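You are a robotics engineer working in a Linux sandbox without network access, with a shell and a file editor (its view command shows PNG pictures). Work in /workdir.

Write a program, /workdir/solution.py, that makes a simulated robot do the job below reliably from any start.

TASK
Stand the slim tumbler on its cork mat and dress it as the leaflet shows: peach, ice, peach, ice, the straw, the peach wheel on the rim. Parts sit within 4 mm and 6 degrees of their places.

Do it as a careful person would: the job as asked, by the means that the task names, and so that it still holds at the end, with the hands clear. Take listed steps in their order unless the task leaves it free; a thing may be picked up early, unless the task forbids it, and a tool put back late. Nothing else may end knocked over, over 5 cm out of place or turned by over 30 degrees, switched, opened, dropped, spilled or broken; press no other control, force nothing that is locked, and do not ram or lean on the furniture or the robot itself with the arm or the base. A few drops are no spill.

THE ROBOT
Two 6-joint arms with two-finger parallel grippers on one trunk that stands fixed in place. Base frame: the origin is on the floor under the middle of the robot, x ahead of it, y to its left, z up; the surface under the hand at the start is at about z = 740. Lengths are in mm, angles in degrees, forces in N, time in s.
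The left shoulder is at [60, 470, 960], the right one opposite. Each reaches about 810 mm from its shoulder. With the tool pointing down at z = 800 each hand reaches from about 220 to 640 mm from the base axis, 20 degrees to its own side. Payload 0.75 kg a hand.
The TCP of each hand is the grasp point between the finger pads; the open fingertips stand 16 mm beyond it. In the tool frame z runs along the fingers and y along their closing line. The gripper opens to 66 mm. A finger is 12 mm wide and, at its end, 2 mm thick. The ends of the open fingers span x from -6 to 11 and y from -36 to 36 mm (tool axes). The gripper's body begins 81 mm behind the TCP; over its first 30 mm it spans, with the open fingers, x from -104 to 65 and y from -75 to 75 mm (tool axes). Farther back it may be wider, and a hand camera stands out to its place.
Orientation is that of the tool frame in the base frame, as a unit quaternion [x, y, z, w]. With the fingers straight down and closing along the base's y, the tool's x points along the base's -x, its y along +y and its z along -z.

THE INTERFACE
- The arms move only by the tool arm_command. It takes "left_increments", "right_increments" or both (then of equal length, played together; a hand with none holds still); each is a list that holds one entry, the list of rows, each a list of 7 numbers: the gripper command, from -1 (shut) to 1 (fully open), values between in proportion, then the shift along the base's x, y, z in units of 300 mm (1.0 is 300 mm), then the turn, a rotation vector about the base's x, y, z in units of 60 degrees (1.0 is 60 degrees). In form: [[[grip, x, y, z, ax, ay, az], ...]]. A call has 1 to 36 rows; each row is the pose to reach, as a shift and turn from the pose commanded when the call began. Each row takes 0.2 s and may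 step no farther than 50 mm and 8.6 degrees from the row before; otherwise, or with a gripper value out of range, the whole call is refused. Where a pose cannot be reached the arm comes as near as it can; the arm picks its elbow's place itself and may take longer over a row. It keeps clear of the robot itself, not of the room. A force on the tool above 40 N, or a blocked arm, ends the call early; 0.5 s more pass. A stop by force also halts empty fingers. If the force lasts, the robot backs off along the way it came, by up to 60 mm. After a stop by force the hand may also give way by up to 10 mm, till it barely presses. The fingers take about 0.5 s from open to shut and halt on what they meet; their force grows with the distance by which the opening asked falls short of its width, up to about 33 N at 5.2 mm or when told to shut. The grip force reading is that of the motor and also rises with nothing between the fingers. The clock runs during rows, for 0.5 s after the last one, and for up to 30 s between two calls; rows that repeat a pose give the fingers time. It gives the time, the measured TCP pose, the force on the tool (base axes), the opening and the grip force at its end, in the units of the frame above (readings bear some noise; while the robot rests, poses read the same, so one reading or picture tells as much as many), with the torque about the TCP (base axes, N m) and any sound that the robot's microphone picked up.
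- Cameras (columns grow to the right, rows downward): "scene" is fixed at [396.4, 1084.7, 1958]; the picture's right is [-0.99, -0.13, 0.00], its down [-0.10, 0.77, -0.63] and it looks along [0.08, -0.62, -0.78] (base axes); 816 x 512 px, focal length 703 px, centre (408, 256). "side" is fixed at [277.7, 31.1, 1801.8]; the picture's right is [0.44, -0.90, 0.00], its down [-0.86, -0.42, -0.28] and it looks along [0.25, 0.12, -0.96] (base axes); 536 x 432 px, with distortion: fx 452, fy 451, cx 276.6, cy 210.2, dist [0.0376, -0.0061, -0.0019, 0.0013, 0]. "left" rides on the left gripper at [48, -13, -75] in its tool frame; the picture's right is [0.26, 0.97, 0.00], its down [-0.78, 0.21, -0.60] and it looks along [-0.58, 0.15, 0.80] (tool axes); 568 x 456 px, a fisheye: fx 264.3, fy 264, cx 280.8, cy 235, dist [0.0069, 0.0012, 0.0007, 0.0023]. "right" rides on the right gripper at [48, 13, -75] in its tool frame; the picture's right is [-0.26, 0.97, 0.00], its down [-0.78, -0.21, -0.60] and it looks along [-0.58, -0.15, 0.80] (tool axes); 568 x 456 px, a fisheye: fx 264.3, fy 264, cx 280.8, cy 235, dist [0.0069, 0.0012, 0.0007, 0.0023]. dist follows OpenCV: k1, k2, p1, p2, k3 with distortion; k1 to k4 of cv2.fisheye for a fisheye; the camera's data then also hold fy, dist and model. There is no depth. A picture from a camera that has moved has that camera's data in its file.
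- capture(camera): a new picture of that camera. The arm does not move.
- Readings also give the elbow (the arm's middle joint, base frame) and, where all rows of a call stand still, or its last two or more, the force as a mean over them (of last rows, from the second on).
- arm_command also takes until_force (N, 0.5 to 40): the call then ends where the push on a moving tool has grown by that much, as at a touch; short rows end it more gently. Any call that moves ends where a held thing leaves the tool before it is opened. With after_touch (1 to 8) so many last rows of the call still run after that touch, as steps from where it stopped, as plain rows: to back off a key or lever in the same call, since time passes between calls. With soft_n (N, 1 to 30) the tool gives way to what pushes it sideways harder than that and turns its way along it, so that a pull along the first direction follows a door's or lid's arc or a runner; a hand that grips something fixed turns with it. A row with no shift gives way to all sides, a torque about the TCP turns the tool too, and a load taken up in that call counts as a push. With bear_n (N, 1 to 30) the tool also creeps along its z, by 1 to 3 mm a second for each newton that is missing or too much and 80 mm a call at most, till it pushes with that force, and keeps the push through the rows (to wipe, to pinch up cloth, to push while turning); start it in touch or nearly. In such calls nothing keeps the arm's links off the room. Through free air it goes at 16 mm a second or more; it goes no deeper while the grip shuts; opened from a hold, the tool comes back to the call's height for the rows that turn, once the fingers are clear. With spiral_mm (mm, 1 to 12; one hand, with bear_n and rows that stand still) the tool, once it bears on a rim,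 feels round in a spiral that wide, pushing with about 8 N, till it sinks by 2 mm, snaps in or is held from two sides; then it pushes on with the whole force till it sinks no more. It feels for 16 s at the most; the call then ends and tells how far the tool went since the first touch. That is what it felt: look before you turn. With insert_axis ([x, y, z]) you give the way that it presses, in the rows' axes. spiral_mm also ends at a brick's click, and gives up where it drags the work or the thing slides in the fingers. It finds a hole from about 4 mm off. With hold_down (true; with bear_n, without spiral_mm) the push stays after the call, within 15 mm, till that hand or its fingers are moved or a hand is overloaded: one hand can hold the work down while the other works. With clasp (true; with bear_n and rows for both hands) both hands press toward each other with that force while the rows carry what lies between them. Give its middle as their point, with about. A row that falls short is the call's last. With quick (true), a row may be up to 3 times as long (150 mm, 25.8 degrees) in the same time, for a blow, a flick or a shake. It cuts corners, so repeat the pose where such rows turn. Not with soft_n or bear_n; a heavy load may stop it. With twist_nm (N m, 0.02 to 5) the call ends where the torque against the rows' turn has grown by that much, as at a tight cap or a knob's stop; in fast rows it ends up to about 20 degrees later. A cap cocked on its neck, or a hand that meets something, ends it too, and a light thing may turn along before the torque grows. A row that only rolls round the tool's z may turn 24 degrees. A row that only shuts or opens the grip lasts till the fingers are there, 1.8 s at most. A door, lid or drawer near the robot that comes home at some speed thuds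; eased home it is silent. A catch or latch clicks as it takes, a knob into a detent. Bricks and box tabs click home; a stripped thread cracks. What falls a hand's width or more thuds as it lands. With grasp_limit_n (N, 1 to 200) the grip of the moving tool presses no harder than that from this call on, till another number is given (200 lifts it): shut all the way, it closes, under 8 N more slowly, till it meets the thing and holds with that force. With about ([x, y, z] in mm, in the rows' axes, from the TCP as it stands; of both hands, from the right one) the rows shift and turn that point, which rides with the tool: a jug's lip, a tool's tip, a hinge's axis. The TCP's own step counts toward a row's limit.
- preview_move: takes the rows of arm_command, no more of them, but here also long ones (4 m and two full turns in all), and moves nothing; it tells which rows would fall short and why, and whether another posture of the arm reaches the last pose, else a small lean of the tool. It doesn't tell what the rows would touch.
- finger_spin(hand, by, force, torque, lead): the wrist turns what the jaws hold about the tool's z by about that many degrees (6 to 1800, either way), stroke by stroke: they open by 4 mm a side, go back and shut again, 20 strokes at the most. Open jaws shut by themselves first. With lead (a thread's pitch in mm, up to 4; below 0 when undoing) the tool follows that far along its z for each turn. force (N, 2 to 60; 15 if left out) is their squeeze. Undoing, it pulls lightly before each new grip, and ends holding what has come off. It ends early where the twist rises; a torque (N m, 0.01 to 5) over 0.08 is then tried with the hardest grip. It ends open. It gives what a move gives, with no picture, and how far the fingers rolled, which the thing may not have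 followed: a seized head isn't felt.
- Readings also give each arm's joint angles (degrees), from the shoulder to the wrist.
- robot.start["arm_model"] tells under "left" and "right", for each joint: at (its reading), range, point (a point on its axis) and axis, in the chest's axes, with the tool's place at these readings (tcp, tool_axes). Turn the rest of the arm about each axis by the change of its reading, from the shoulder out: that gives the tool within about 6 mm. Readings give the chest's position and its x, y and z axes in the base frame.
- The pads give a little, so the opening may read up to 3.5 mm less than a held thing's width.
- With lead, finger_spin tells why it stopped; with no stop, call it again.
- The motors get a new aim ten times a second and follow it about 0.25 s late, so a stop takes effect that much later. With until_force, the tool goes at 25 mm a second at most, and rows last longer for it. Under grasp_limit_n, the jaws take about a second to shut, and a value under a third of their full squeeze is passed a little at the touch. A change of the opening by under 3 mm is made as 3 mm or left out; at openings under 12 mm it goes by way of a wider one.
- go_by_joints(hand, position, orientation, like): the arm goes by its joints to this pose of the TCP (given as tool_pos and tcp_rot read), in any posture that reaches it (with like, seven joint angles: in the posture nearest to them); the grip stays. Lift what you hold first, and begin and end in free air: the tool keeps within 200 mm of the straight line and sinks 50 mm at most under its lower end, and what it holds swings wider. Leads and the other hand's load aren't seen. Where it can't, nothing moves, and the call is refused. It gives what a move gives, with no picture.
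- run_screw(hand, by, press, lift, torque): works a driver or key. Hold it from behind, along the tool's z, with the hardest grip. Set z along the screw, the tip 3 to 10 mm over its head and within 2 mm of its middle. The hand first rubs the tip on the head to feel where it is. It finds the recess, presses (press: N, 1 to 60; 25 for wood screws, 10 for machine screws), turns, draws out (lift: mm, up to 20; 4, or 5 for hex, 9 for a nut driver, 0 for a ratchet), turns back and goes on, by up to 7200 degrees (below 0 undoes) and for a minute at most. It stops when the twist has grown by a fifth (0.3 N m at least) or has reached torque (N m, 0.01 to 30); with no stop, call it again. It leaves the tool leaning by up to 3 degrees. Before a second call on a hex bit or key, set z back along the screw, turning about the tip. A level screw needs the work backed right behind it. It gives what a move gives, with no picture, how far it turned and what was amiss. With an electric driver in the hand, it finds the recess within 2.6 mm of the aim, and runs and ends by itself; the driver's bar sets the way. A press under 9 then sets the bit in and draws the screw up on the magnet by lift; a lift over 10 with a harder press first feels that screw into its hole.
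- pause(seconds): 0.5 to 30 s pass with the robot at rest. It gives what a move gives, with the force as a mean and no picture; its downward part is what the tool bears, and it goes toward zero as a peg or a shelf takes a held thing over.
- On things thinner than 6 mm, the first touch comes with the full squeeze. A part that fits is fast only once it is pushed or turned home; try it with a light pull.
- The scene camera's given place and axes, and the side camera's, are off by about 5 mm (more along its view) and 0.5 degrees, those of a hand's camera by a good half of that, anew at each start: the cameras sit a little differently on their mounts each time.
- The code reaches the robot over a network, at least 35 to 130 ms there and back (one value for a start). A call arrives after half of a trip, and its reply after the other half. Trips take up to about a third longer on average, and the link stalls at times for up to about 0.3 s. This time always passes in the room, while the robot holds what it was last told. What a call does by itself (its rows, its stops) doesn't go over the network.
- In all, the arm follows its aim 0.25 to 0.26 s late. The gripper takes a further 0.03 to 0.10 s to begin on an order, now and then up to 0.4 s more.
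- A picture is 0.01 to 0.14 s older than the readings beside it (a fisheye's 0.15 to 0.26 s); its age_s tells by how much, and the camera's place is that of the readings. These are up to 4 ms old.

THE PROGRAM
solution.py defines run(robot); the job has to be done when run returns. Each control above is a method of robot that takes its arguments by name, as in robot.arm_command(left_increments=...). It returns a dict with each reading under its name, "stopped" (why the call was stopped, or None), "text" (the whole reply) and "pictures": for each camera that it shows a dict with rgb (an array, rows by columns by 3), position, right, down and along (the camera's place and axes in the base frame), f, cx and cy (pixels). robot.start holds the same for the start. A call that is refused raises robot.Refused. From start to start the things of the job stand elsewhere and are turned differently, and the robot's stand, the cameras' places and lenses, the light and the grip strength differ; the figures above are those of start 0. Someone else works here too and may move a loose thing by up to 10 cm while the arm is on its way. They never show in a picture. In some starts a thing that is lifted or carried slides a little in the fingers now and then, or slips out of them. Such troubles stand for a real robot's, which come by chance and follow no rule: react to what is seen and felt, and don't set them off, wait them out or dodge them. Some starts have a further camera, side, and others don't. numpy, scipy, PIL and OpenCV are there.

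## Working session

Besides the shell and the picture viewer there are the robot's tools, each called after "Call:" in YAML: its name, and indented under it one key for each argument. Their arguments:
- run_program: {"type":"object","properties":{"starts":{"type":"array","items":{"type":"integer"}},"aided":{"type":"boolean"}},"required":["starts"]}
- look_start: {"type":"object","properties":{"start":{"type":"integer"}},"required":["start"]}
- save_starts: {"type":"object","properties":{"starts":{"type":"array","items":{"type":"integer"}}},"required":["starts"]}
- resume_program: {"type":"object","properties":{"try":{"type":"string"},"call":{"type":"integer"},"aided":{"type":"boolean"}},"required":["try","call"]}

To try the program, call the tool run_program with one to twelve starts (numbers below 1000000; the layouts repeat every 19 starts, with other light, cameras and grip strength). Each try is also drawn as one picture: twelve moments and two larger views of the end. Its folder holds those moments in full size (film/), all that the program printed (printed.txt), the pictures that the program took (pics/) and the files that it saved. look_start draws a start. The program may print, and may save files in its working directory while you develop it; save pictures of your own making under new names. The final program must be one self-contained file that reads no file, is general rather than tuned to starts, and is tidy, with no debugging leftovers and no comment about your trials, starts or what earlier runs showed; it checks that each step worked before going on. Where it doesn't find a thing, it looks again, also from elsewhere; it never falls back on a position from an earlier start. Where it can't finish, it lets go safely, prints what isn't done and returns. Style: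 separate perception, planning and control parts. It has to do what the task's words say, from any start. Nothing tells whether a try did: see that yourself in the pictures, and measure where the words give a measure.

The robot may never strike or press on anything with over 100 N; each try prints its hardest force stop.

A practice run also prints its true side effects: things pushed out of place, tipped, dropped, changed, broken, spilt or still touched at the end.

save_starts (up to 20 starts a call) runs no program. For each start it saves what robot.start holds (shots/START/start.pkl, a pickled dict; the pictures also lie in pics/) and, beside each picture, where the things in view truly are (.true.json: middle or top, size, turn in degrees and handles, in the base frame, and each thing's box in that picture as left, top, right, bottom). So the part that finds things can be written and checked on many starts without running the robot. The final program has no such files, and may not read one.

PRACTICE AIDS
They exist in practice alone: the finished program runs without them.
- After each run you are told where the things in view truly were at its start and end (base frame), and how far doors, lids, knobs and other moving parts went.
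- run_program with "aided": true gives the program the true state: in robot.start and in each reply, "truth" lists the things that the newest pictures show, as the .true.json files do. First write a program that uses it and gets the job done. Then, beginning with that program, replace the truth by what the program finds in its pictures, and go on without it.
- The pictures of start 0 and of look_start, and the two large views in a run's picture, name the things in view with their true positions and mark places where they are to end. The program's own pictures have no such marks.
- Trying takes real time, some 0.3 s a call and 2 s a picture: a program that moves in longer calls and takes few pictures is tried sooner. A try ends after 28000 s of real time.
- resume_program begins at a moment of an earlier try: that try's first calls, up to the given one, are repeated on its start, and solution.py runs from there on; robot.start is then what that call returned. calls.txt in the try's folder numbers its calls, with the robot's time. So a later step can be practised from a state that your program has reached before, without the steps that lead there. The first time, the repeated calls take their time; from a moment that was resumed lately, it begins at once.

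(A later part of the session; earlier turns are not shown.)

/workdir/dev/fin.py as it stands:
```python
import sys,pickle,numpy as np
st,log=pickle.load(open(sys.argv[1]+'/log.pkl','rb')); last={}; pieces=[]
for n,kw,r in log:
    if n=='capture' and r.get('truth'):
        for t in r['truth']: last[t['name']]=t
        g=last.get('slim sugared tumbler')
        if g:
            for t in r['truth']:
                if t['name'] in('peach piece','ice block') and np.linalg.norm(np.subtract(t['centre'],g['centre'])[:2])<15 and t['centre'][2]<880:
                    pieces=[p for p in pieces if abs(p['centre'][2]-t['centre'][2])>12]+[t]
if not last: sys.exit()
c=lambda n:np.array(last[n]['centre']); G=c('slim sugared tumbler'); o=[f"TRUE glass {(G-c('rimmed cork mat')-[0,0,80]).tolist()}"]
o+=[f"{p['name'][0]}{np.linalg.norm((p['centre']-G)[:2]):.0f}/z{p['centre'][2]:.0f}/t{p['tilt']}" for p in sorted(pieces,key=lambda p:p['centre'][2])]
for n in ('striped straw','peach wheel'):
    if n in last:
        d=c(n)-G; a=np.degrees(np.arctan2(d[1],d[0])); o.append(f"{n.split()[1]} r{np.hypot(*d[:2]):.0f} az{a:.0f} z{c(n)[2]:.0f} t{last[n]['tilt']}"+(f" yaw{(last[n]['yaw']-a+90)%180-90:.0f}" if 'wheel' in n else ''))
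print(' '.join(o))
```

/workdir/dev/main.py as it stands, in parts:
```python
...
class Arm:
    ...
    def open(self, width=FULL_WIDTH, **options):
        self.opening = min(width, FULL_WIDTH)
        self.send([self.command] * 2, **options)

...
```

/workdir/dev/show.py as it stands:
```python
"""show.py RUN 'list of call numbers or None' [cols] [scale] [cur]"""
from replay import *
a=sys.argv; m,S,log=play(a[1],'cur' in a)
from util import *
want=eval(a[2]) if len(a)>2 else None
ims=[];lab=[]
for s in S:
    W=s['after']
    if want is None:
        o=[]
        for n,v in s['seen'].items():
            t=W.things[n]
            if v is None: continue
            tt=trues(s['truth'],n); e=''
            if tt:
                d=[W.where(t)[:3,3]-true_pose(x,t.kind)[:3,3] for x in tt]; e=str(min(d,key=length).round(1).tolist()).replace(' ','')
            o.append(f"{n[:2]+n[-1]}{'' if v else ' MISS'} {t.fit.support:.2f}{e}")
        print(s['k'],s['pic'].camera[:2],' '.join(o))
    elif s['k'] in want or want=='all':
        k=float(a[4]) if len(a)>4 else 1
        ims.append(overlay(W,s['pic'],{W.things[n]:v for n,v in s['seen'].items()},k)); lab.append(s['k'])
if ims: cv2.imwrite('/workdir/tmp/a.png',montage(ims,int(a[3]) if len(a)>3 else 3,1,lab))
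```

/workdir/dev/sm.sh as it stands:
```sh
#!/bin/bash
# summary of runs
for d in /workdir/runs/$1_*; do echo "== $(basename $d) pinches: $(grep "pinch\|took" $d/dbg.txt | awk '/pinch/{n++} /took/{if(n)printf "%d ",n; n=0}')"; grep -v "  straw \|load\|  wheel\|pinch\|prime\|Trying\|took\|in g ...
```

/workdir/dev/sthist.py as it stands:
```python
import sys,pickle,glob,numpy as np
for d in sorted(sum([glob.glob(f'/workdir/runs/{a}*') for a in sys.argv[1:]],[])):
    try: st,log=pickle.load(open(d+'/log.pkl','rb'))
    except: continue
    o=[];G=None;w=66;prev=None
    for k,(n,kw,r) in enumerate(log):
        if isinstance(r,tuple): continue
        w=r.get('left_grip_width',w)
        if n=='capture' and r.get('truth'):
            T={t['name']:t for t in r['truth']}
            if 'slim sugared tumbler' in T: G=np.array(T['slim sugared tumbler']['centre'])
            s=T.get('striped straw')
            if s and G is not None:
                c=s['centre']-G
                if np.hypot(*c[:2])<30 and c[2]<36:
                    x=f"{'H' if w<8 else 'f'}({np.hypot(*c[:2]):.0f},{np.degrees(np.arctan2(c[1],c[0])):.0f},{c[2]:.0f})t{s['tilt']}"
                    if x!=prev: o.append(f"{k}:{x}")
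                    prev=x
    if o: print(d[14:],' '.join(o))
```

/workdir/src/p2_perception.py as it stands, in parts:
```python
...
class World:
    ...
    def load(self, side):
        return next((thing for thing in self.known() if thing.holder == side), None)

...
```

Call:
run_program:
  starts: [24,25,26,27,28,29,30,31]
  aided: true

```text
start 24: the program ran to its end; ended at 497 s after 417 calls; force stops 0; side effects: none; picture: runs/060_start24/film.png
truly, at the start (base frame, mm): rimmed cork mat middle [565.0, 268.0, 745.0], turned -121.0 degrees; slim sugared tumbler middle [495.0, 384.0, 820.0], turned -97.0 degrees; peach piece middle [399.0, 113.0, 764.0], turned -114.0 degrees; ice block middle [565.0, 588.0, 760.0], turned -127.0 degrees; peach piece middle [413.0, 47.0, 764.0], turned -134.0 degrees; ice block middle [523.0, 546.0, 760.0], turned -141.0 degrees; peach wheel middle [357.0, 13.0, 786.0], turned -126.0 degrees; striped straw middle [569.0, -178.0, 841.0], turned -77.0 degrees; garnish board middle [387.0, 54.0, 761.0], turned -126.0 degrees; wooden straw stand middle [566.0, -177.0, 765.0], turned -77.0 degrees; steel ice pan middle [546.0, 566.0, 746.0], turned -135.0 degrees
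truly, at the end (base frame, mm): rimmed cork mat middle [565.0, 268.0, 745.0], turned -121.0 degrees; slim sugared tumbler middle [565.0, 269.0, 825.0], turned -108.0 degrees; peach piece middle [561.0, 274.0, 832.0], turned -151.0 degrees; ice block middle [567.0, 266.0, 803.0], turned 157.0 degrees; peach piece middle [563.0, 268.0, 773.0], turned -24.0 degrees; ice block middle [559.0, 273.0, 863.0], turned 146.0 degrees; peach wheel middle [539.0, 274.0, 909.0], turned -13.0 degrees; striped straw middle [587.0, 269.0, 854.0], turned 11.0 degrees; steel ice pan middle [546.0, 566.0, 746.0], turned -135.0 degrees; peach cube middle [349.0, -549.0, 753.0], turned -105.0 degrees; wooden straw stand middle [566.0, -177.0, 765.0], turned -77.0 degrees; cocktail cherry middle [396.0, -561.0, 753.0], turned -78.0 degrees; square fruit dish middle [366.0, -579.0, 746.0], turned -105.0 degrees; peach cube middle [383.0, -609.0, 753.0], turned -87.0 degrees
[394] slid? wheel True
[399] slid? wheel True
calls 417 pics 104 cpu 31

start 25: the program ran to its end; ended at 540 s after 456 calls; force stops 0; side effects: none; picture: runs/060_start25/film.png
truly, at the start (base frame, mm): rimmed cork mat middle [566.0, 216.0, 745.0], turned -112.0 degrees; slim sugared tumbler middle [550.0, 397.0, 820.0], turned -82.0 degrees; peach piece middle [459.0, 159.0, 764.0], turned -124.0 degrees; ice block middle [576.0, 610.0, 760.0], turned -63.0 degrees; peach piece middle [461.0, 92.0, 764.0], turned -144.0 degrees; ice block middle [594.0, 554.0, 760.0], turned -77.0 degrees; peach wheel middle [401.0, 68.0, 786.0], turned -136.0 degrees; striped straw middle [375.0, -70.0, 841.0], turned -136.0 degrees; wooden straw stand middle [375.0, -67.0, 765.0], turned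 -136.0 degrees; garnish board middle [437.0, 103.0, 761.0], turned -136.0 degrees
truly, at the end (base frame, mm): rimmed cork mat middle [566.0, 216.0, 745.0], turned -112.0 degrees; slim sugared tumbler middle [565.0, 216.0, 825.0], turned -99.0 degrees; peach piece middle [564.0, 218.0, 773.0], turned 51.0 degrees; ice block middle [559.0, 213.0, 802.0], turned -73.0 degrees; peach piece middle [573.0, 213.0, 833.0], turned 161.0 degrees; ice block middle [559.0, 217.0, 863.0], turned -107.0 degrees; peach wheel middle [541.0, 202.0, 909.0], turned 29.0 degrees; striped straw middle [582.0, 231.0, 854.0], turned 41.0 degrees; peach cube middle [349.0, -549.0, 753.0], turned -105.0 degrees; cocktail cherry middle [396.0, -561.0, 753.0], turned -78.0 degrees; steel ice pan middle [586.0, 584.0, 746.0], turned -71.0 degrees; wooden straw stand middle [377.0, -67.0, 765.0], turned -136.0 degrees; square fruit dish middle [366.0, -579.0, 746.0], turned -105.0 degrees; peach cube middle [383.0, -609.0, 753.0], turned -87.0 degrees
calls 456 pics 112 cpu 32

start 26: the program ran to its end; ended at 696 s after 588 calls; force stops 0; side effects: none; picture: runs/060_start26/film.png
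truly, at the start (base frame, mm): rimmed cork mat middle [543.0, 217.0, 745.0], turned -120.0 degrees; slim sugared tumbler middle [612.0, 392.0, 820.0], turned -141.0 degrees; peach piece middle [388.0, 139.0, 764.0], turned -111.0 degrees; ice block middle [515.0, 537.0, 760.0], turned -92.0 degrees; peach piece middle [405.0, 73.0, 764.0], turned -131.0 degrees; ice block middle [504.0, 479.0, 760.0], turned -106.0 degrees; peach wheel middle [351.0, 37.0, 786.0], turned -123.0 degrees; striped straw middle [469.0, -64.0, 841.0], turned -137.0 degrees; steel ice pan middle [512.0, 509.0, 746.0], turned -100.0 degrees; garnish board middle [378.0, 79.0, 761.0], turned -123.0 degrees; wooden straw stand middle [469.0, -62.0, 765.0], turned -137.0 degrees
truly, at the end (base frame, mm): rimmed cork mat middle [541.0, 219.0, 745.0], turned -120.0 degrees; slim sugared tumbler middle [541.0, 219.0, 825.0], turned -162.0 degrees; peach piece middle [548.0, 217.0, 833.0], turned -123.0 degrees; ice block middle [548.0, 216.0, 863.0], turned 152.0 degrees; peach piece middle [547.0, 218.0, 773.0], turned 16.0 degrees; ice block middle [538.0, 221.0, 803.0], turned 162.0 degrees; peach wheel middle [567.0, 209.0, 909.0], turned -20.0 degrees; striped straw middle [520.0, 227.0, 854.0], turned -64.0 degrees; steel ice pan middle [512.0, 509.0, 746.0], turned -100.0 degrees; peach cube middle [349.0, -549.0, 753.0], turned -105.0 degrees; cocktail cherry middle [396.0, -561.0, 753.0], turned -78.0 degrees; square fruit dish middle [366.0, -579.0, 746.0], turned -105.0 degrees; peach cube middle [383.0, -609.0, 753.0], turned -87.0 degrees; wooden straw stand middle [468.0, -61.0, 765.0], turned -137.0 degrees
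[42] Trying again, as the glass is not in the middle of its mat.
[86] Trying again, as the glass is not in the middle of its mat.
[269] Trying again, as the ice 2 is not where it was.
calls 588 pics 128 cpu 35

start 27: the program ran to its end; ended at 697 s after 520 calls; force stops 0; side effects: none; picture: runs/060_start27/film.png
truly, at the start (base frame, mm): rimmed cork mat middle [598.0, 261.0, 745.0], turned -119.0 degrees; slim sugared tumbler middle [560.0, 422.0, 820.0], turned -118.0 degrees; peach piece middle [488.0, 103.0, 764.0], turned -122.0 degrees; ice block middle [691.0, 567.0, 760.0], turned -117.0 degrees; peach piece middle [492.0, 36.0, 764.0], turned -142.0 degrees; ice block middle [657.0, 519.0, 760.0], turned -131.0 degrees; peach wheel middle [432.0, 10.0, 786.0], turned -134.0 degrees; striped straw middle [484.0, -99.0, 841.0], turned -116.0 degrees; wooden straw stand middle [482.0, -97.0, 765.0], turned -115.0 degrees; garnish board middle [467.0, 46.0, 761.0], turned -134.0 degrees
truly, at the end (base frame, mm): rimmed cork mat middle [598.0, 261.0, 745.0], turned -119.0 degrees; slim sugared tumbler middle [598.0, 261.0, 825.0], turned -137.0 degrees; peach piece middle [599.0, 253.0, 832.0], turned -115.0 degrees; ice block middle [605.0, 261.0, 802.0], turned 100.0 degrees; peach piece middle [591.0, 260.0, 773.0], turned 7.0 degrees; ice block middle [605.0, 257.0, 863.0], turned 153.0 degrees; peach wheel middle [574.0, 247.0, 909.0], turned 30.0 degrees; striped straw middle [588.0, 275.0, 852.0], turned -180.0 degrees; peach cube middle [349.0, -548.0, 753.0], turned -105.0 degrees; cocktail cherry middle [396.0, -561.0, 753.0], turned -78.0 degrees; wooden straw stand middle [482.0, -97.0, 765.0], turned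 -115.0 degrees; square fruit dish middle [366.0, -579.0, 746.0], turned -105.0 degrees; peach cube middle [384.0, -609.0, 753.0], turned -87.0 degrees; steel ice pan middle [676.0, 543.0, 746.0], turned -125.0 degrees
[516] Not done: the straw does not stand upright.
calls 520 pics 128 cpu 42

start 28: the program ran to its end; ended at 586 s after 477 calls; force stops 0; side effects: none; picture: runs/060_start28/film.png
truly, at the start (base frame, mm): rimmed cork mat middle [556.0, 233.0, 745.0], turned -69.0 degrees; slim sugared tumbler middle [545.0, 398.0, 820.0], turned -106.0 degrees; peach piece middle [396.0, 159.0, 764.0], turned -88.0 degrees; ice block middle [692.0, 527.0, 760.0], turned -137.0 degrees; peach piece middle [438.0, 106.0, 764.0], turned -108.0 degrees; ice block middle [643.0, 493.0, 760.0], turned -151.0 degrees; peach wheel middle [403.0, 51.0, 786.0], turned -100.0 degrees; striped straw middle [595.0, -93.0, 841.0], turned -82.0 degrees; garnish board middle [412.0, 101.0, 761.0], turned -100.0 degrees; wooden straw stand middle [593.0, -92.0, 765.0], turned -82.0 degrees
truly, at the end (base frame, mm): rimmed cork mat middle [556.0, 233.0, 745.0], turned -69.0 degrees; slim sugared tumbler middle [556.0, 234.0, 825.0], turned -123.0 degrees; peach piece middle [557.0, 228.0, 833.0], turned 158.0 degrees; ice block middle [563.0, 232.0, 861.0], turned 153.0 degrees; peach piece middle [549.0, 231.0, 773.0], turned 34.0 degrees; ice block middle [550.0, 239.0, 804.0], turned 149.0 degrees; peach wheel middle [534.0, 218.0, 909.0], turned 36.0 degrees; striped straw middle [564.0, 255.0, 854.0], turned -118.0 degrees; peach cube middle [349.0, -548.0, 753.0], turned -105.0 degrees; cocktail cherry middle [396.0, -561.0,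 753.0], turned -78.0 degrees; square fruit dish middle [366.0, -579.0, 746.0], turned -105.0 degrees; peach cube middle [384.0, -609.0, 753.0], turned -87.0 degrees; steel ice pan middle [670.0, 509.0, 746.0], turned -145.0 degrees; wooden straw stand middle [593.0, -92.0, 765.0], turned -82.0 degrees
[280] Trying again, as the straw is not where it was.
calls 477 pics 118 cpu 35

start 29: the program ran to its end; ended at 530 s after 445 calls; force stops 0; side effects: none; picture: runs/060_start29/film.png
truly, at the start (base frame, mm): rimmed cork mat middle [575.0, 218.0, 745.0], turned -111.0 degrees; slim sugared tumbler middle [532.0, 345.0, 820.0], turned -105.0 degrees; peach piece middle [401.0, 129.0, 764.0], turned -113.0 degrees; ice block middle [593.0, 538.0, 760.0], turned -76.0 degrees; peach piece middle [417.0, 63.0, 764.0], turned -133.0 degrees; ice block middle [598.0, 479.0, 760.0], turned -90.0 degrees; peach wheel middle [362.0, 28.0, 786.0], turned -125.0 degrees; striped straw middle [542.0, -103.0, 841.0], turned -85.0 degrees; garnish board middle [391.0, 69.0, 761.0], turned -125.0 degrees; steel ice pan middle [598.0, 511.0, 746.0], turned -84.0 degrees; wooden straw stand middle [539.0, -102.0, 765.0], turned -85.0 degrees
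truly, at the end (base frame, mm): rimmed cork mat middle [575.0, 218.0, 745.0], turned -111.0 degrees; slim sugared tumbler middle [577.0, 216.0, 825.0], turned -116.0 degrees; peach piece middle [570.0, 218.0, 831.0], turned -133.0 degrees; ice block middle [571.0, 219.0, 862.0], turned -120.0 degrees; peach piece middle [579.0, 218.0, 773.0], turned -147.0 degrees; ice block middle [583.0, 219.0, 803.0], turned -165.0 degrees; peach wheel middle [566.0, 242.0, 909.0], turned -66.0 degrees; striped straw middle [584.0, 198.0, 854.0], turned -12.0 degrees; steel ice pan middle [598.0, 511.0, 746.0], turned -84.0 degrees; peach cube middle [349.0, -549.0, 753.0], turned -105.0 degrees; cocktail cherry middle [396.0, -561.0, 753.0], turned -78.0 degrees; square fruit dish middle [366.0, -579.0, 746.0], turned -105.0 degrees; wooden straw stand middle [539.0, -102.0, 765.0], turned -85.0 degrees; peach cube middle [383.0, -609.0, 753.0], turned -87.0 degrees
[326] Trying again, as a piece is in the straw's way.
calls 445 pics 119 cpu 32

start 30: the program ran to its end; ended at 468 s after 388 calls; force stops 0; side effects: none; picture: runs/060_start30/film.png
truly, at the start (base frame, mm): rimmed cork mat middle [547.0, 252.0, 745.0], turned -104.0 degrees; slim sugared tumbler middle [663.0, 375.0, 820.0], turned -128.0 degrees; peach piece middle [472.0, 116.0, 764.0], turned -128.0 degrees; ice block middle [604.0, 519.0, 760.0], turned -92.0 degrees; peach piece middle [470.0, 49.0, 764.0], turned -148.0 degrees; ice block middle [593.0, 461.0, 760.0], turned -106.0 degrees; peach wheel middle [408.0, 29.0, 786.0], turned -140.0 degrees; striped straw middle [555.0, -102.0, 841.0], turned -113.0 degrees; garnish board middle [446.0, 62.0, 761.0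], turned -140.0 degrees; wooden straw stand middle [553.0, -100.0, 765.0], turned -113.0 degrees; steel ice pan middle [601.0, 491.0, 746.0], turned -100.0 degrees; leaflet middle [852.0, 198.0, 873.0], turned -120.0 degrees
truly, at the end (base frame, mm): rimmed cork mat middle [547.0, 252.0, 745.0], turned -104.0 degrees; slim sugared tumbler middle [547.0, 252.0, 825.0], turned -143.0 degrees; peach piece middle [553.0, 246.0, 834.0], turned -137.0 degrees; ice block middle [541.0, 255.0, 864.0], turned -123.0 degrees; peach piece middle [545.0, 251.0, 773.0], turned 121.0 degrees; ice block middle [552.0, 258.0, 804.0], turned 127.0 degrees; peach wheel middle [567.0, 271.0, 909.0], turned 44.0 degrees; striped straw middle [531.0, 239.0, 854.0], turned 15.0 degrees; peach cube middle [349.0, -549.0, 753.0], turned -105.0 degrees; steel ice pan middle [601.0, 491.0, 746.0], turned -100.0 degrees; cocktail cherry middle [396.0, -561.0, 753.0], turned -78.0 degrees; square fruit dish middle [366.0, -579.0, 746.0], turned -105.0 degrees; peach cube middle [383.0, -609.0, 753.0], turned -87.0 degrees; wooden straw stand middle [553.0, -100.0, 765.0], turned -113.0 degrees
calls 388 pics 103 cpu 31

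start 31: the program ran to its end; ended at 488 s after 390 calls; force stops 0; side effects: none; picture: runs/060_start31/film.png
truly, at the start (base frame, mm): rimmed cork mat middle [584.0, 279.0, 745.0], turned -128.0 degrees; slim sugared tumbler middle [686.0, 398.0, 820.0], turned -130.0 degrees; peach piece middle [391.0, 105.0, 764.0], turned -99.0 degrees; ice block middle [719.0, 579.0, 760.0], turned -120.0 degrees; peach piece middle [422.0, 45.0, 764.0], turned -119.0 degrees; ice block middle [682.0, 532.0, 760.0], turned -134.0 degrees; peach wheel middle [378.0, -3.0, 786.0], turned -111.0 degrees; striped straw middle [597.0, -68.0, 841.0], turned -66.0 degrees; garnish board middle [395.0, 44.0, 761.0], turned -111.0 degrees; wooden straw stand middle [594.0, -68.0, 765.0], turned -66.0 degrees
truly, at the end (base frame, mm): rimmed cork mat middle [584.0, 279.0, 745.0], turned -128.0 degrees; slim sugared tumbler middle [584.0, 279.0, 825.0], turned -143.0 degrees; peach piece middle [587.0, 285.0, 831.0], turned -112.0 degrees; ice block middle [584.0, 273.0, 803.0], turned 75.0 degrees; peach piece middle [580.0, 272.0, 773.0], turned -4.0 degrees; ice block middle [579.0, 273.0, 862.0], turned 141.0 degrees; peach wheel middle [557.0, 286.0, 909.0], turned -14.0 degrees; striped straw middle [604.0, 274.0, 854.0], turned 16.0 degrees; peach cube middle [349.0, -549.0, 753.0], turned -105.0 degrees; cocktail cherry middle [396.0, -561.0, 753.0], turned -78.0 degrees; square fruit dish middle [366.0, -579.0, 746.0], turned -105.0 degrees; peach cube middle [383.0, -609.0, 753.0], turned -87.0 degrees; wooden straw stand middle [595.0, -68.0, 765.0], turned -66.0 degrees; steel ice pan middle [703.0, 555.0, 746.0], turned -128.0 degrees
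calls 390 pics 104 cpu 30
```

```bash
cd /workdir && ./dev/sm.sh 060; python dev/sthist.py 060
```

```text
== 060_start24 pinches: 1 1 1 
[41] glass offset [ 1.4 -0.8 -0.2];[292] gap 336.0 [ 5.1 6.6 10.2 9.8];[337] stand 336 2 0;[352] straw in glass 0.17 1.2 [ 21. -5.3 -51. ];[352] wheel seat 330.4 -118.9 3.5 3.5;[411] wheel seat 27.7 3.4 -0.5 0.5;[413] straw in glass 0.27 5.3 [ 22.1 0.8 -51.4];
TRUE glass [0.0, 1.0, 0.0] p2/z773/t0 i4/z803/t87 p6/z832/t9 i7/z863/t16 straw r22 az0 z854 t5 wheel r26 az169 z909 t0 yaw-2
== 060_start25 pinches: 2 1 1 1 
[42] glass offset [-0. -0.4 -0.1];[297] gap 52.0 [5.7 6.7 3.9 4.1];[345] stand 52 -27 50;[359] straw in glass 0.26 1.9 [ 14.9 16. -51.1];[388] stand 54 -29 50;[398] straw in glass 0.24 0.9 [ 16.6 15.9 -51. ];[398] wheel seat 221.5 -119.8 2.5 2.5;[450] wheel seat 27.4 3.1 -0.3 0.4;[452] straw in glass 0.26 0.3 [ 17.3 15.2 -51. ];
TRUE glass [-1.0, 0.0, 0.0] p2/z773/t92 i7/z802/t12 p9/z833/t4 i6/z863/t20 straw r23 az41 z854 t0 wheel r28 az-150 z909 t0 yaw-1
== 060_start26 pinches: 1 4 1 
[42] glass offset [-0.9 2.2 -0.3];[86] glass offset [ 0.1 2.6 -0.1];[128] glass offset [ 1. -1. -0.5];[405] gap 160.0 [8.3 5.6 7.3 7.5];[489] stand 160 -8 0;[507] straw in glass 0.26 0.9 [-21.6 7.8 -51. ];[507] wheel seat 264.0 -119.9 13.7 13.7;[582] wheel seat 27.1 3.6 -0.5 0.5;[584] straw in glass 0.26 0.9 [-21.6 7.8 -51. ];
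TRUE glass [0.0, 0.0, 0.0] p6/z773/t91 i4/z803/t9 p7/z833/t6 i8/z863/t8 straw r22 az159 z854 t0 wheel r28 az-21 z909 t0 yaw1
== 060_start27 pinches: 1 2 1 1 1 1 
[45] glass offset [-0.4 -0.2 -0.7];[301] gap 116.0 [5.3 4.7 6.2 4.7];[343] stand 116 24 -20;[355] straw in glass 0.27 5.6 [ -7.2 19.6 -51.5];[378] stand 84 27 -50;[392] straw in glass 0.22 7.6 [ 15.3 14.4 -51.8];[416] stand 76 35 -50;[427] straw in glass 0.21 6.4 [ 14.9 15.7 -51.6];[447] stand 74 37 -50;[457] straw in glass 0.18 1.2 [ 5.3 21. -51. ];[457] wheel seat 301.2 -119.2 -10.7 10.7;[514] wheel seat 27.6 3.6 -0.0 0.3;[516] straw in glass 0.21 10.5 [-11.5 13.4 -52.6];[516] Not done: the straw does not stand upright.;
TRUE glass [0.0, 0.0, 0.0] p7/z773/t92 i7/z802/t11 p8/z832/t5 i8/z863/t5 straw r17 az126 z852 t12 wheel r28 az-150 z909 t0 yaw-0
== 060_start28 pinches: 3 2 1 1 1 
[37] glass offset [ 1.1 0.8 -0.6];[218] gone stand 0.89;[307] gap 72.0 [9.2 3. 4. 4.3];[349] stand 72 24 -60;[362] straw in glass 0.24 2.4 [ 10.8 19. -51.1];[407] stand 70 27 -60;[420] straw in glass 0.22 0.3 [ 9.6 20.9 -51. ];[420] wheel seat 239.1 -119.1 30.5 30.5;[471] wheel seat 27.2 3.4 0.0 0.1;[473] straw in glass 0.24 0.3 [ 9.6 20.9 -51. ];
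TRUE glass [0.0, 1.0, 0.0] p8/z773/t0 i8/z804/t7 p6/z833/t96 i7/z861/t89 straw r22 az69 z854 t0 wheel r27 az-144 z909 t0 yaw-0
== 060_start29 pinches: 1 1 1 
[35] glass offset [ 1. 0.3 -0.9];[289] gap 328.0 [ 4.4 4.1 11.6 9.5];[327] gap 292.0 [6.2 3.2 8.9 4.9 8.4];[376] stand 292 21 -20;[390] straw in glass 0.17 1.2 [ 8.4 -20.3 -51. ];[390] wheel seat 287.7 -118.9 14.2 14.2;[439] wheel seat 27.1 3.1 0.0 0.4;[441] straw in glass 0.19 1.6 [ 7.2 -19.1 -51. ];
TRUE glass [2.0, -2.0, 0.0] p3/z773/t180 i7/z803/t87 p7/z831/t10 i7/z862/t16 straw r19 az-69 z854 t0 wheel r28 az113 z909 t0 yaw1
== 060_start30 pinches: 1 1 1 
[41] glass offset [-0.7 0.4 0.2];[278] gap 220.0 [2.2 8.5 6. 3.1];[320] stand 220 -25 40;[330] straw in glass 0.22 1.2 [-16. -15.1 -51. ];[330] wheel seat 263.0 -120.0 -18.1 18.1;[382] wheel seat 27.5 2.5 1.4 1.4;[384] straw in glass 0.22 1.2 [-16.7 -14.3 -51. ];
TRUE glass [0.0, 0.0, 0.0] p2/z773/t0 i8/z804/t7 p8/z834/t3 i7/z864/t17 straw r21 az-141 z854 t1 wheel r28 az44 z909 t0 yaw0
== 060_start31 pinches: 1 1 2 
[40] glass offset [ 1. 0.4 -0.7];[261] gap 348.0 [8.3 4.9 4.1 3.8];[304] stand 348 -8 0;[314] straw in glass 0.24 1.2 [ 21.2 -5.8 -51. ];[314] wheel seat 349.7 -119.3 15.8 15.8;[384] wheel seat 27.5 3.6 1.7 1.7;[386] straw in glass 0.25 1.2 [ 21.5 -4.3 -51. ];
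TRUE glass [0.0, 0.0, 0.0] p8/z773/t91 i6/z803/t96 p7/z831/t15 i8/z862/t16 straw r21 az-14 z854 t0 wheel r28 az165 z909 t0 yaw1
060_start24 334:H(19,-21,29)t2 336:H(20,-24,29)t2 338:H(19,-21,29)t2 346:H(19,-21,32)t1 351:f(19,-16,29)t3 393:f(21,8,28)t7 407:f(22,0,29)t5
060_start25 342:H(22,58,29)t1 344:H(22,54,29)t2 346:H(22,60,31)t1 353:H(21,51,31)t2 358:f(21,45,29)t2 387:H(21,45,29)t2 389:H(22,51,33)t1 392:H(23,49,29)t1 397:f(23,45,29)t1 438:f(23,45,29)t0 440:f(23,41,29)t0
060_start26 485:H(22,164,29)t1 488:H(21,161,29)t1 490:H(22,162,29)t0 498:H(22,159,29)t0 506:f(22,159,29)t0
060_start27 340:H(20,96,29)t4 342:H(19,96,29)t5 344:H(21,101,29)t5 349:H(20,105,29)t4 354:f(20,110,29)t5 377:H(20,108,29)t6 379:H(21,76,31)t1 386:H(22,80,29)t0 391:f(21,43,28)t8 415:H(21,45,29)t8 417:H(20,70,33)t1 421:H(22,74,29)t0 426:f(21,45,28)t6 446:H(21,51,28)t7 448:H(22,68,34)t0 451:H(22,72,29)t1 456:f(21,73,27)t1 459:f(17,126,27)t12
060_start28 348:H(21,82,29)t2 350:H(21,79,30)t2 356:H(21,71,29)t4 361:f(22,60,29)t2 406:H(21,62,30)t3 408:H(21,71,31)t1 414:H(23,67,29)t0 419:f(23,67,29)t0 467:f(22,69,29)t0
060_start29 373:H(21,-76,29)t3 377:H(20,-79,32)t1 384:H(22,-68,30)t1 389:f(19,-69,29)t1 424:f(19,-72,29)t1 429:f(20,-70,29)t0 435:f(19,-69,29)t0
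060_start30 319:H(22,-137,29)t3 321:H(22,-150,29)t1 324:H(22,-141,29)t1 329:f(21,-137,29)t1 368:f(21,-141,29)t1
060_start31 300:H(20,-11,29)t1 303:H(21,-8,29)t1 305:H(22,-16,33)t1 308:H(21,-11,29)t1 313:f(20,-15,29)t1 372:f(20,-11,29)t0 380:f(21,-14,29)t0
```

```bash
cd /workdir/dev && cat > sth2.py <<'EOF'
import sys,pickle,glob,numpy as np
for d in sorted(sum([glob.glob(f'/workdir/runs/{a}*') for a in sys.argv[1:]],[])):
    try: st,log=pickle.load(open(d+'/log.pkl','rb'))
    except: continue
    o=[];G=None;w=66;prev=None;t=0;t0=0
    for k,(n,kw,r) in enumerate(log):
        if isinstance(r,tuple): continue
        w0=w; w=r.get('left_grip_width',w); t=r.get('t',t)
        if r.get('truth'):
            T={t['name']:t for t in r['truth']}
            if 'slim sugared tumbler' in T: G=np.array(T['slim sugared tumbler']['centre'])
            s=T.get('striped straw')
            if s and G is not None:
                c=s['centre']-G
                if np.hypot(*c[:2])<30 and c[2]<36:
                    if w0<8<=w: t0=t; o.append('|')
                    x=f"{'H' if w<8 else ''}({np.hypot(*c[:2]):.0f},{np.degrees(np.arctan2(c[1],c[0])):.0f},{c[2]:.0f})t{s['tilt']}"
                    if w<8:
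                        if o and o[-1][0]=='H': o.pop()
                        o.append(x)
                    elif x!=prev: o.append(f"{t-t0:.0f}s{x}")
                    prev=x
    if o: print(d[14:],' '.join(o))
EOF
python sth2.py 060 059; python - <<'EOF'
import pickle
st,log=pickle.load(open('/workdir/runs/060_start27/log.pkl','rb'))
print([t for t in log[455][2]['truth'] if 'striped' in t['name']])
EOF
```

```text
059_start13 H(20,-49,30)t4 | 0s(20,-45,29)t5 H(20,-45,29)t5 | 0s(21,-43,29)t5 H(21,-61,29)t0 | 0s(21,-53,29)t2 68s(21,-39,29)t5 68s(21,-29,28)t7 69s(20,-33,29)t7 70s(21,-29,28)t7 72s(20,-33,29)t7 73s(21,-29,28)t7
059_start16 H(21,55,29)t4 | 0s(22,43,28)t6 H(22,43,28)t6 | 0s(22,43,28)t6 H(22,43,28)t6 | 0s(22,43,28)t6 H(21,43,29)t6 | 0s(22,43,28)t6 H(22,72,29)t1 | 0s(23,75,29)t0
059_start18 H(23,-103,32)t3 | 0s(22,-90,28)t6 2s(21,-90,28)t6 H(18,-109,30)t1 | 0s(21,-141,29)t5 H(19,-99,29)t2 | 0s(19,-133,28)t9 H(19,-133,28)t9 | 0s(19,-133,28)t9 H(19,-129,29)t10 | 0s(19,-129,28)t11 H(22,-85,29)t1 | 0s(19,-129,28)t11 H(19,-129,28)t11 | 0s(19,-129,28)t11 H(19,-129,28)t11 | 0s(19,-129,28)t11 H(22,-72,30)t1 | 0s(22,-74,29)t0 2s(22,-74,29)t1 62s(22,-74,29)t0 64s(22,-77,29)t0
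059_start19 H(21,-17,31)t1 | 0s(23,-15,29)t0 59s(24,-12,29)t0 60s(23,-15,29)t0 68s(24,-15,29)t0 70s(23,-15,29)t0
059_start20 | 0s(23,175,29)t2 H(19,174,30)t3 | 0s(20,174,29)t3 H(20,174,29)t3 | 0s(20,174,29)t3 40s(19,174,29)t3 41s(20,174,29)t3 42s(19,174,29)t2 43s(19,171,29)t3 45s(20,174,29)t3 46s(19,174,29)t3 47s(19,174,29)t2 48s(20,174,29)t3 49s(19,174,29)t3 51s(18,174,29)t3 52s(24,168,29)t0
059_start21 H(22,47,33)t5 | 0s(21,39,28)t6 2s(18,22,28)t9 H(21,65,29)t2 | 0s(18,19,27)t11 H(18,22,27)t11 | 0s(18,19,27)t12 H(22,63,29)t1 | 0s(21,87,29)t6 2s(21,85,28)t6 8s(20,79,28)t5 15s(21,85,28)t7 H(21,85,28)t7 | 0s(21,85,28)t7 H(21,49,29)t3 | 0s(19,81,28)t10 8s(18,77,27)t9 16s(18,81,28)t10 H(18,81,28)t10 | 0s(18,81,28)t10 H(18,81,28)t10 | 0s(18,81,28)t10 H(18,81,28)t10 | 0s(18,81,28)t10 H(21,31,31)t2 | 0s(22,34,29)t2 78s(21,31,29)t2
059_start22 H(22,58,29)t2 | 0s(22,39,28)t6 2s(19,21,28)t10 H(19,21,28)t10 | 0s(19,21,28)t10 H(19,21,28)t10 | 0s(19,21,28)t10 H(23,61,29)t1 | 0s(23,59,29)t1 66s(23,61,29)t0 67s(23,67,29)t1 70s(23,61,29)t0 71s(22,63,29)t0 72s(23,67,29)t1 73s(23,61,29)t0 75s(22,63,29)t0
059_start23 H(22,-124,29)t1 | 0s(23,-119,29)t0 65s(22,-122,29)t0 66s(22,-120,29)t0 67s(22,-122,29)t0 70s(22,-120,29)t0 H(22,-120,29)t0 | 0s(22,-120,29)t0 H(22,-120,29)t0 | 0s(22,-120,29)t0 32s(22,-122,29)t0 35s(22,-120,29)t0 35s(22,-122,29)t0 37s(22,-120,29)t0 38s(22,-122,29)t0 40s(22,-120,29)t0
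060_start24 H(19,-21,32)t1 | 0s(19,-18,29)t2 2s(19,-16,29)t3 H(19,-16,29)t3 | 0s(19,-16,29)t3 35s(20,6,28)t6 36s(20,9,28)t7 38s(21,8,28)t7 46s(21,5,29)t7 47s(21,8,29)t7 48s(21,5,29)t6 49s(21,8,29)t7 51s(21,3,30)t6 53s(22,0,29)t5
060_start25 H(21,51,31)t2 | 0s(21,41,29)t3 2s(21,45,29)t2 H(21,45,29)t2 | 0s(21,45,29)t2 H(21,45,29)t2 | 0s(21,45,29)t2 H(21,45,29)t2 | 0s(21,45,29)t2 H(23,49,29)t1 | 0s(23,41,29)t0 2s(23,45,29)t1 61s(23,45,29)t0 62s(23,41,29)t0
060_start26 H(22,159,29)t0 | 0s(22,159,29)t0 87s(23,157,29)t0 88s(22,159,29)t0
060_start27 H(20,105,29)t4 | 0s(20,110,29)t5 H(20,110,29)t5 | 0s(20,110,29)t5 H(20,110,29)t5 | 0s(20,110,29)t5 H(20,110,29)t5 | 0s(20,110,29)t5 H(22,80,29)t0 | 0s(22,82,29)t1 2s(21,43,28)t8 H(21,43,28)t8 | 0s(21,43,28)t8 H(21,43,28)t8 | 0s(21,43,28)t8 H(21,43,28)t8 | 0s(21,43,28)t8 H(22,74,29)t0 | 0s(21,45,28)t6 H(22,72,29)t1 | 0s(22,77,29)t2 2s(22,80,29)t2 10s(21,73,28)t1 10s(21,73,27)t1 20s(17,126,27)t12 H(17,126,27)t12 | 0s(17,126,27)t12 H(17,126,27)t12 | 0s(17,126,27)t12 H(17,126,27)t12 | 0s(17,126,27)t12 H(17,126,27)t12 | 0s(17,126,27)t12
060_start28 H(21,71,29)t4 | 0s(22,77,29)t2 2s(22,74,29)t2 10s(22,60,29)t2 H(22,60,29)t2 | 0s(22,60,29)t2 H(22,60,29)t2 | 0s(22,60,29)t2 H(22,60,29)t2 | 0s(22,60,29)t2 H(23,67,29)t0 | 0s(22,69,29)t0 2s(23,67,29)t0 64s(22,69,29)t0
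060_start29 H(22,-68,30)t1 | 0s(20,-70,29)t1 2s(19,-69,29)t1 56s(19,-69,29)t0 56s(19,-72,29)t1 58s(19,-69,29)t0 58s(20,-70,29)t1 60s(20,-70,29)t0 62s(19,-72,29)t0 63s(20,-70,29)t0 64s(19,-69,29)t0
060_start30 H(22,-141,29)t1 | 0s(21,-137,29)t1 62s(21,-141,29)t1
060_start31 H(21,-11,29)t1 | 0s(20,-15,29)t1 H(20,-15,29)t1 | 0s(20,-15,29)t1 H(20,-15,29)t1 | 0s(20,-15,29)t1 50s(20,-11,29)t0 57s(21,-14,29)t0
[{'name': 'striped straw', 'centre': [604.0, 281.0, 853.0], 'size': [6.0, 6.0, 190.0], 'yaw': -179.0, 'tilt': 1, 'foot_top_z': [757.0, 948.0]}]
```

```bash
cd /workdir/dev && cat > gh.py <<'EOF'
import sys,pickle,glob,numpy as np
for d in sorted(sum([glob.glob(f'/workdir/runs/{a}*') for a in sys.argv[1:]],[])):
    try: st,log=pickle.load(open(d+'/log.pkl','rb'))
    except: continue
    o=[];prev=None
    for k,(n,kw,r) in enumerate(log):
        if isinstance(r,tuple) or n!='capture': continue
        T={t['name']:t for t in r.get('truth') or []}
        g,m=T.get('slim sugared tumbler'),T.get('rimmed cork mat')
        if g and m:
            c=np.array(g['centre'])-m['centre']
            if np.hypot(*c[:2])<12:
                x=f"({c[0]:.0f},{c[1]:.0f},{g['centre'][2]-825:.0f})t{g['tilt']}"
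                if x!=prev: o.append(f"{k+1}:{x}")
                prev=x
    print(d[14:],' '.join(o[:40]))
EOF
python gh.py 060_start26 060_start29 059_start16; grep -v "load\|prime" ../runs/060_start29/dbg.txt | sed -n 11,32p;  grep -v "load\|prime" ../runs/060_start28/dbg.txt | sed -n 10,24p
```

```text
059_start16 23:(-3,-2,22)t2 26:(-2,1,14)t1 28:(-2,0,9)t0 35:(-1,1,0)t0 90:(-3,1,0)t0
060_start26 21:(2,0,28)t0 27:(0,2,14)t1 31:(-1,2,8)t1 40:(-1,3,0)t0 61:(-4,3,17)t1 63:(-1,-2,26)t0 68:(-3,1,12)t0 75:(-4,2,10)t1 84:(-1,3,0)t0 102:(-3,4,17)t1 104:(1,-1,26)t0 111:(0,0,14)t0 114:(-1,2,8)t0 126:(0,0,0)t0
060_start29 17:(-3,-1,22)t1 22:(-2,1,14)t1 26:(-3,0,10)t1 33:(-1,0,0)t0 82:(2,-1,0)t0 135:(2,-2,0)t0
[248] pinch 5.85 5.5 1.1
[252] took straw off [-0.6  1.   0.2] width 5.5
[282] pinch 5.85 5.5 0.6
[285] took straw off [-1.9  0.6 -1.9] width 5.5
[289] gap 328.0 [ 4.4  4.1 11.6  9.5]
[309]   straw 9.0 8.2 slid 0.0 0.88
[311]   straw 20.5 20.8 slid -0.0 0.88
[313]   straw 32.0 31.7 slid 0.0 0.88
[315]   straw 43.5 44.0 slid 0.0 0.88
[317]   straw 55.0 55.0 slid 0.1 0.88
[319]   straw 66.5 63.9 slid 0.1 0.88
[321]   straw 78.0 77.9 slid 0.0 0.88
[323]   straw 89.5 90.0 slid 0.0 0.88
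[325]   straw 101.0 89.8 slid 9.1 0.88
[326] Trying again, as a piece is in the straw's way.
[327] gap 292.0 [6.2 3.2 8.9 4.9 8.4]
[348]   straw 9.0 7.8 slid -0.0 0.91
[350]   straw 20.5 20.5 slid -0.1 0.91
[353]   straw 32.0 32.6 slid -0.1 0.91
[355]   straw 43.5 43.5 slid -0.1 0.91
[357]   straw 55.0 53.0 slid -0.1 0.91
[359]   straw 66.5 68.2 slid -0.1 0.91
[215] in glass ice 2 0.44 (array([  6.2,  -2.7, -40.6]), -25)
[218] gone stand 0.89
[238] pinch 5.85 5.8 0.1
[240] pinch 5.85 5.4 0.4
[244] pinch 5.6 5.4 0.9
[246] took straw off [ 1.5 -1.1  0.5] width 5.4
[275] pinch 5.85 5.1 0.1
[277] pinch 5.4 4.4 0.0
[277] took straw off [-1.7  0.4 -1.1] width 4.4
[280] Trying again, as the straw is not where it was.
[303] pinch 5.85 5.4 1.7
[303] took straw off [-1.3 -0.2  0. ] width 5.4
[307] gap 72.0 [9.2 3.  4.  4.3]
[323]   straw 9.0 11.4 slid 0.0 0.98
[325]   straw 20.5 18.0 slid 0.1 0.98
```

```bash
cd /workdir/dev && python show.py 60/28 None | awk '$1>244 && $1<305' | sed 's/\(ma[t]\|gls\|bod\|pan\|std\|whl\) [^ ]* \?//g' | cut -c1-150; python show.py 60/28 None | awk '$1>260 && $1<305 {printf "%s,",$1}'; python - <<'EOF'
import pickle
st,log=pickle.load(open('/workdir/runs/060_start28/log.pkl','rb'))
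for k in list(range(268,281))+list(range(298,304)):
    n,kw,r=log[k]
    print(k+1,n[:3],r.get('left_grip_width'),r.get('left_finger_force'),r.get('left_tool_pos'),[ (t['centre'],t['tilt']) for t in r.get('truth') or [] if 'striped' in t['name']])
EOF
```

```text
247 ri 0.12[4.7,-2.5,1.0] stw 1.12[-0.8,-10.3,0.4]
249 ri 0.19[4.6,-2.6,1.0] stw 1.09[-0.6,-10.2,-0.2]
251 ri 0.38[4.6,-2.6,1.0] stw 1.12[-0.4,-10.9,0.4]
253 ri stw 1.12[-0.9,-10.6,0.8]
255 ri stw 1.01[3.1,-9.3,3.7]
257 le stw 1.05[3.0,-7.8,4.6]
260 le stw 0.94[4.0,-7.6,4.0]
266 le stw 0.93[3.8,-7.8,4.7]
271 le stw 0.93[4.0,-7.8,4.1]
281 ri stw 1.07[3.6,-6.8,3.4]
283 ri stw 1.09[3.8,-6.6,2.0]
286 le stw 1.13[3.2,-6.0,3.0]
295 le stw 1.08[3.4,-5.6,2.1]
299 le stw 1.04[3.4,-5.3,2.6]
301 le stw 0.99[3.5,-4.8,2.3]
304 le stw 1.21[3.7,-6.2,3.9]
266,271,281,283,286,295,299,301,304,269 arm 39.4 0.1 [407.4, 41.3, 1028.5] [([414.0, 15.0, 939.0], 21)]
270 arm 39.4 0.1 [407.3, 41.4, 1028.7] [([414.0, 15.0, 939.0], 21)]
271 cap None None None [([414.0, 15.0, 939.0], 21)]
272 arm 39.4 0.1 [405.6, 41.0, 1028.8] [([414.0, 15.0, 939.0], 21)]
273 arm 39.4 0.2 [406.6, 41.7, 1026.2] [([414.0, 15.0, 939.0], 21)]
274 arm 15.6 0.0 [407.4, 40.9, 1027.2] [([414.0, 15.0, 940.0], 21)]
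275 arm 5.1 0.1 [407.4, 40.8, 1027.2] [([414.0, 15.0, 940.0], 21)]
276 arm 16.3 0.1 [407.1, 41.0, 1027.0] [([414.0, 15.0, 940.0], 21)]
277 arm 4.4 0.0 [407.0, 40.8, 1027.2] [([414.0, 15.0, 940.0], 21)]
278 arm 4.4 0.0 [407.2, 41.1, 1027.0] [([414.0, 15.0, 940.0], 21)]
279 arm 40.5 0.2 [406.9, 40.6, 1027.5] [([414.0, 15.0, 940.0], 21)]
280 arm 40.5 0.0 [405.6, 57.8, 1046.1] [([414.0, 15.0, 940.0], 21)]
281 cap None None None [([414.0, 15.0, 940.0], 21)]
299 cap None None None [([417.0, 7.0, 924.0], 29)]
300 arm 40.5 0.1 [409.2, 48.8, 1006.0] [([417.0, 7.0, 924.0], 29)]
301 cap None None None [([417.0, 7.0, 924.0], 29)]
302 arm 15.6 0.1 [410.2, 48.8, 1006.1] [([417.0, 7.0, 924.0], 29)]
303 arm 5.4 1.7 [410.7, 48.3, 1006.4] [([417.0, 7.0, 923.0], 28)]
304 cap None None None [([417.0, 7.0, 923.0], 28)]
```

```bash
cd /workdir/dev && python show.py 60/28 "[266,271,301]" 3 1 && python - <<'EOF'
import cv2,pickle,numpy as np
a=cv2.imread('/workdir/tmp/a.png')
st,log=pickle.load(open('/workdir/runs/060_start28/log.pkl','rb'))
ims=[cv2.resize(np.asarray(log[k-1][2]['pictures']['left']['rgb'])[150:378,140:424,::-1],None,fx=2,fy=2,interpolation=cv2.INTER_CUBIC) for k in (266,271,301)]
b=np.hstack(ims); print(a.shape,b.shape); cv2.imwrite('/workdir/tmp/a.png',np.vstack([a[:,:b.shape[1]],b[:,:a.shape[1]]]))
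EOF
```

```text
(456, 1704, 3) (456, 1704, 3)
```

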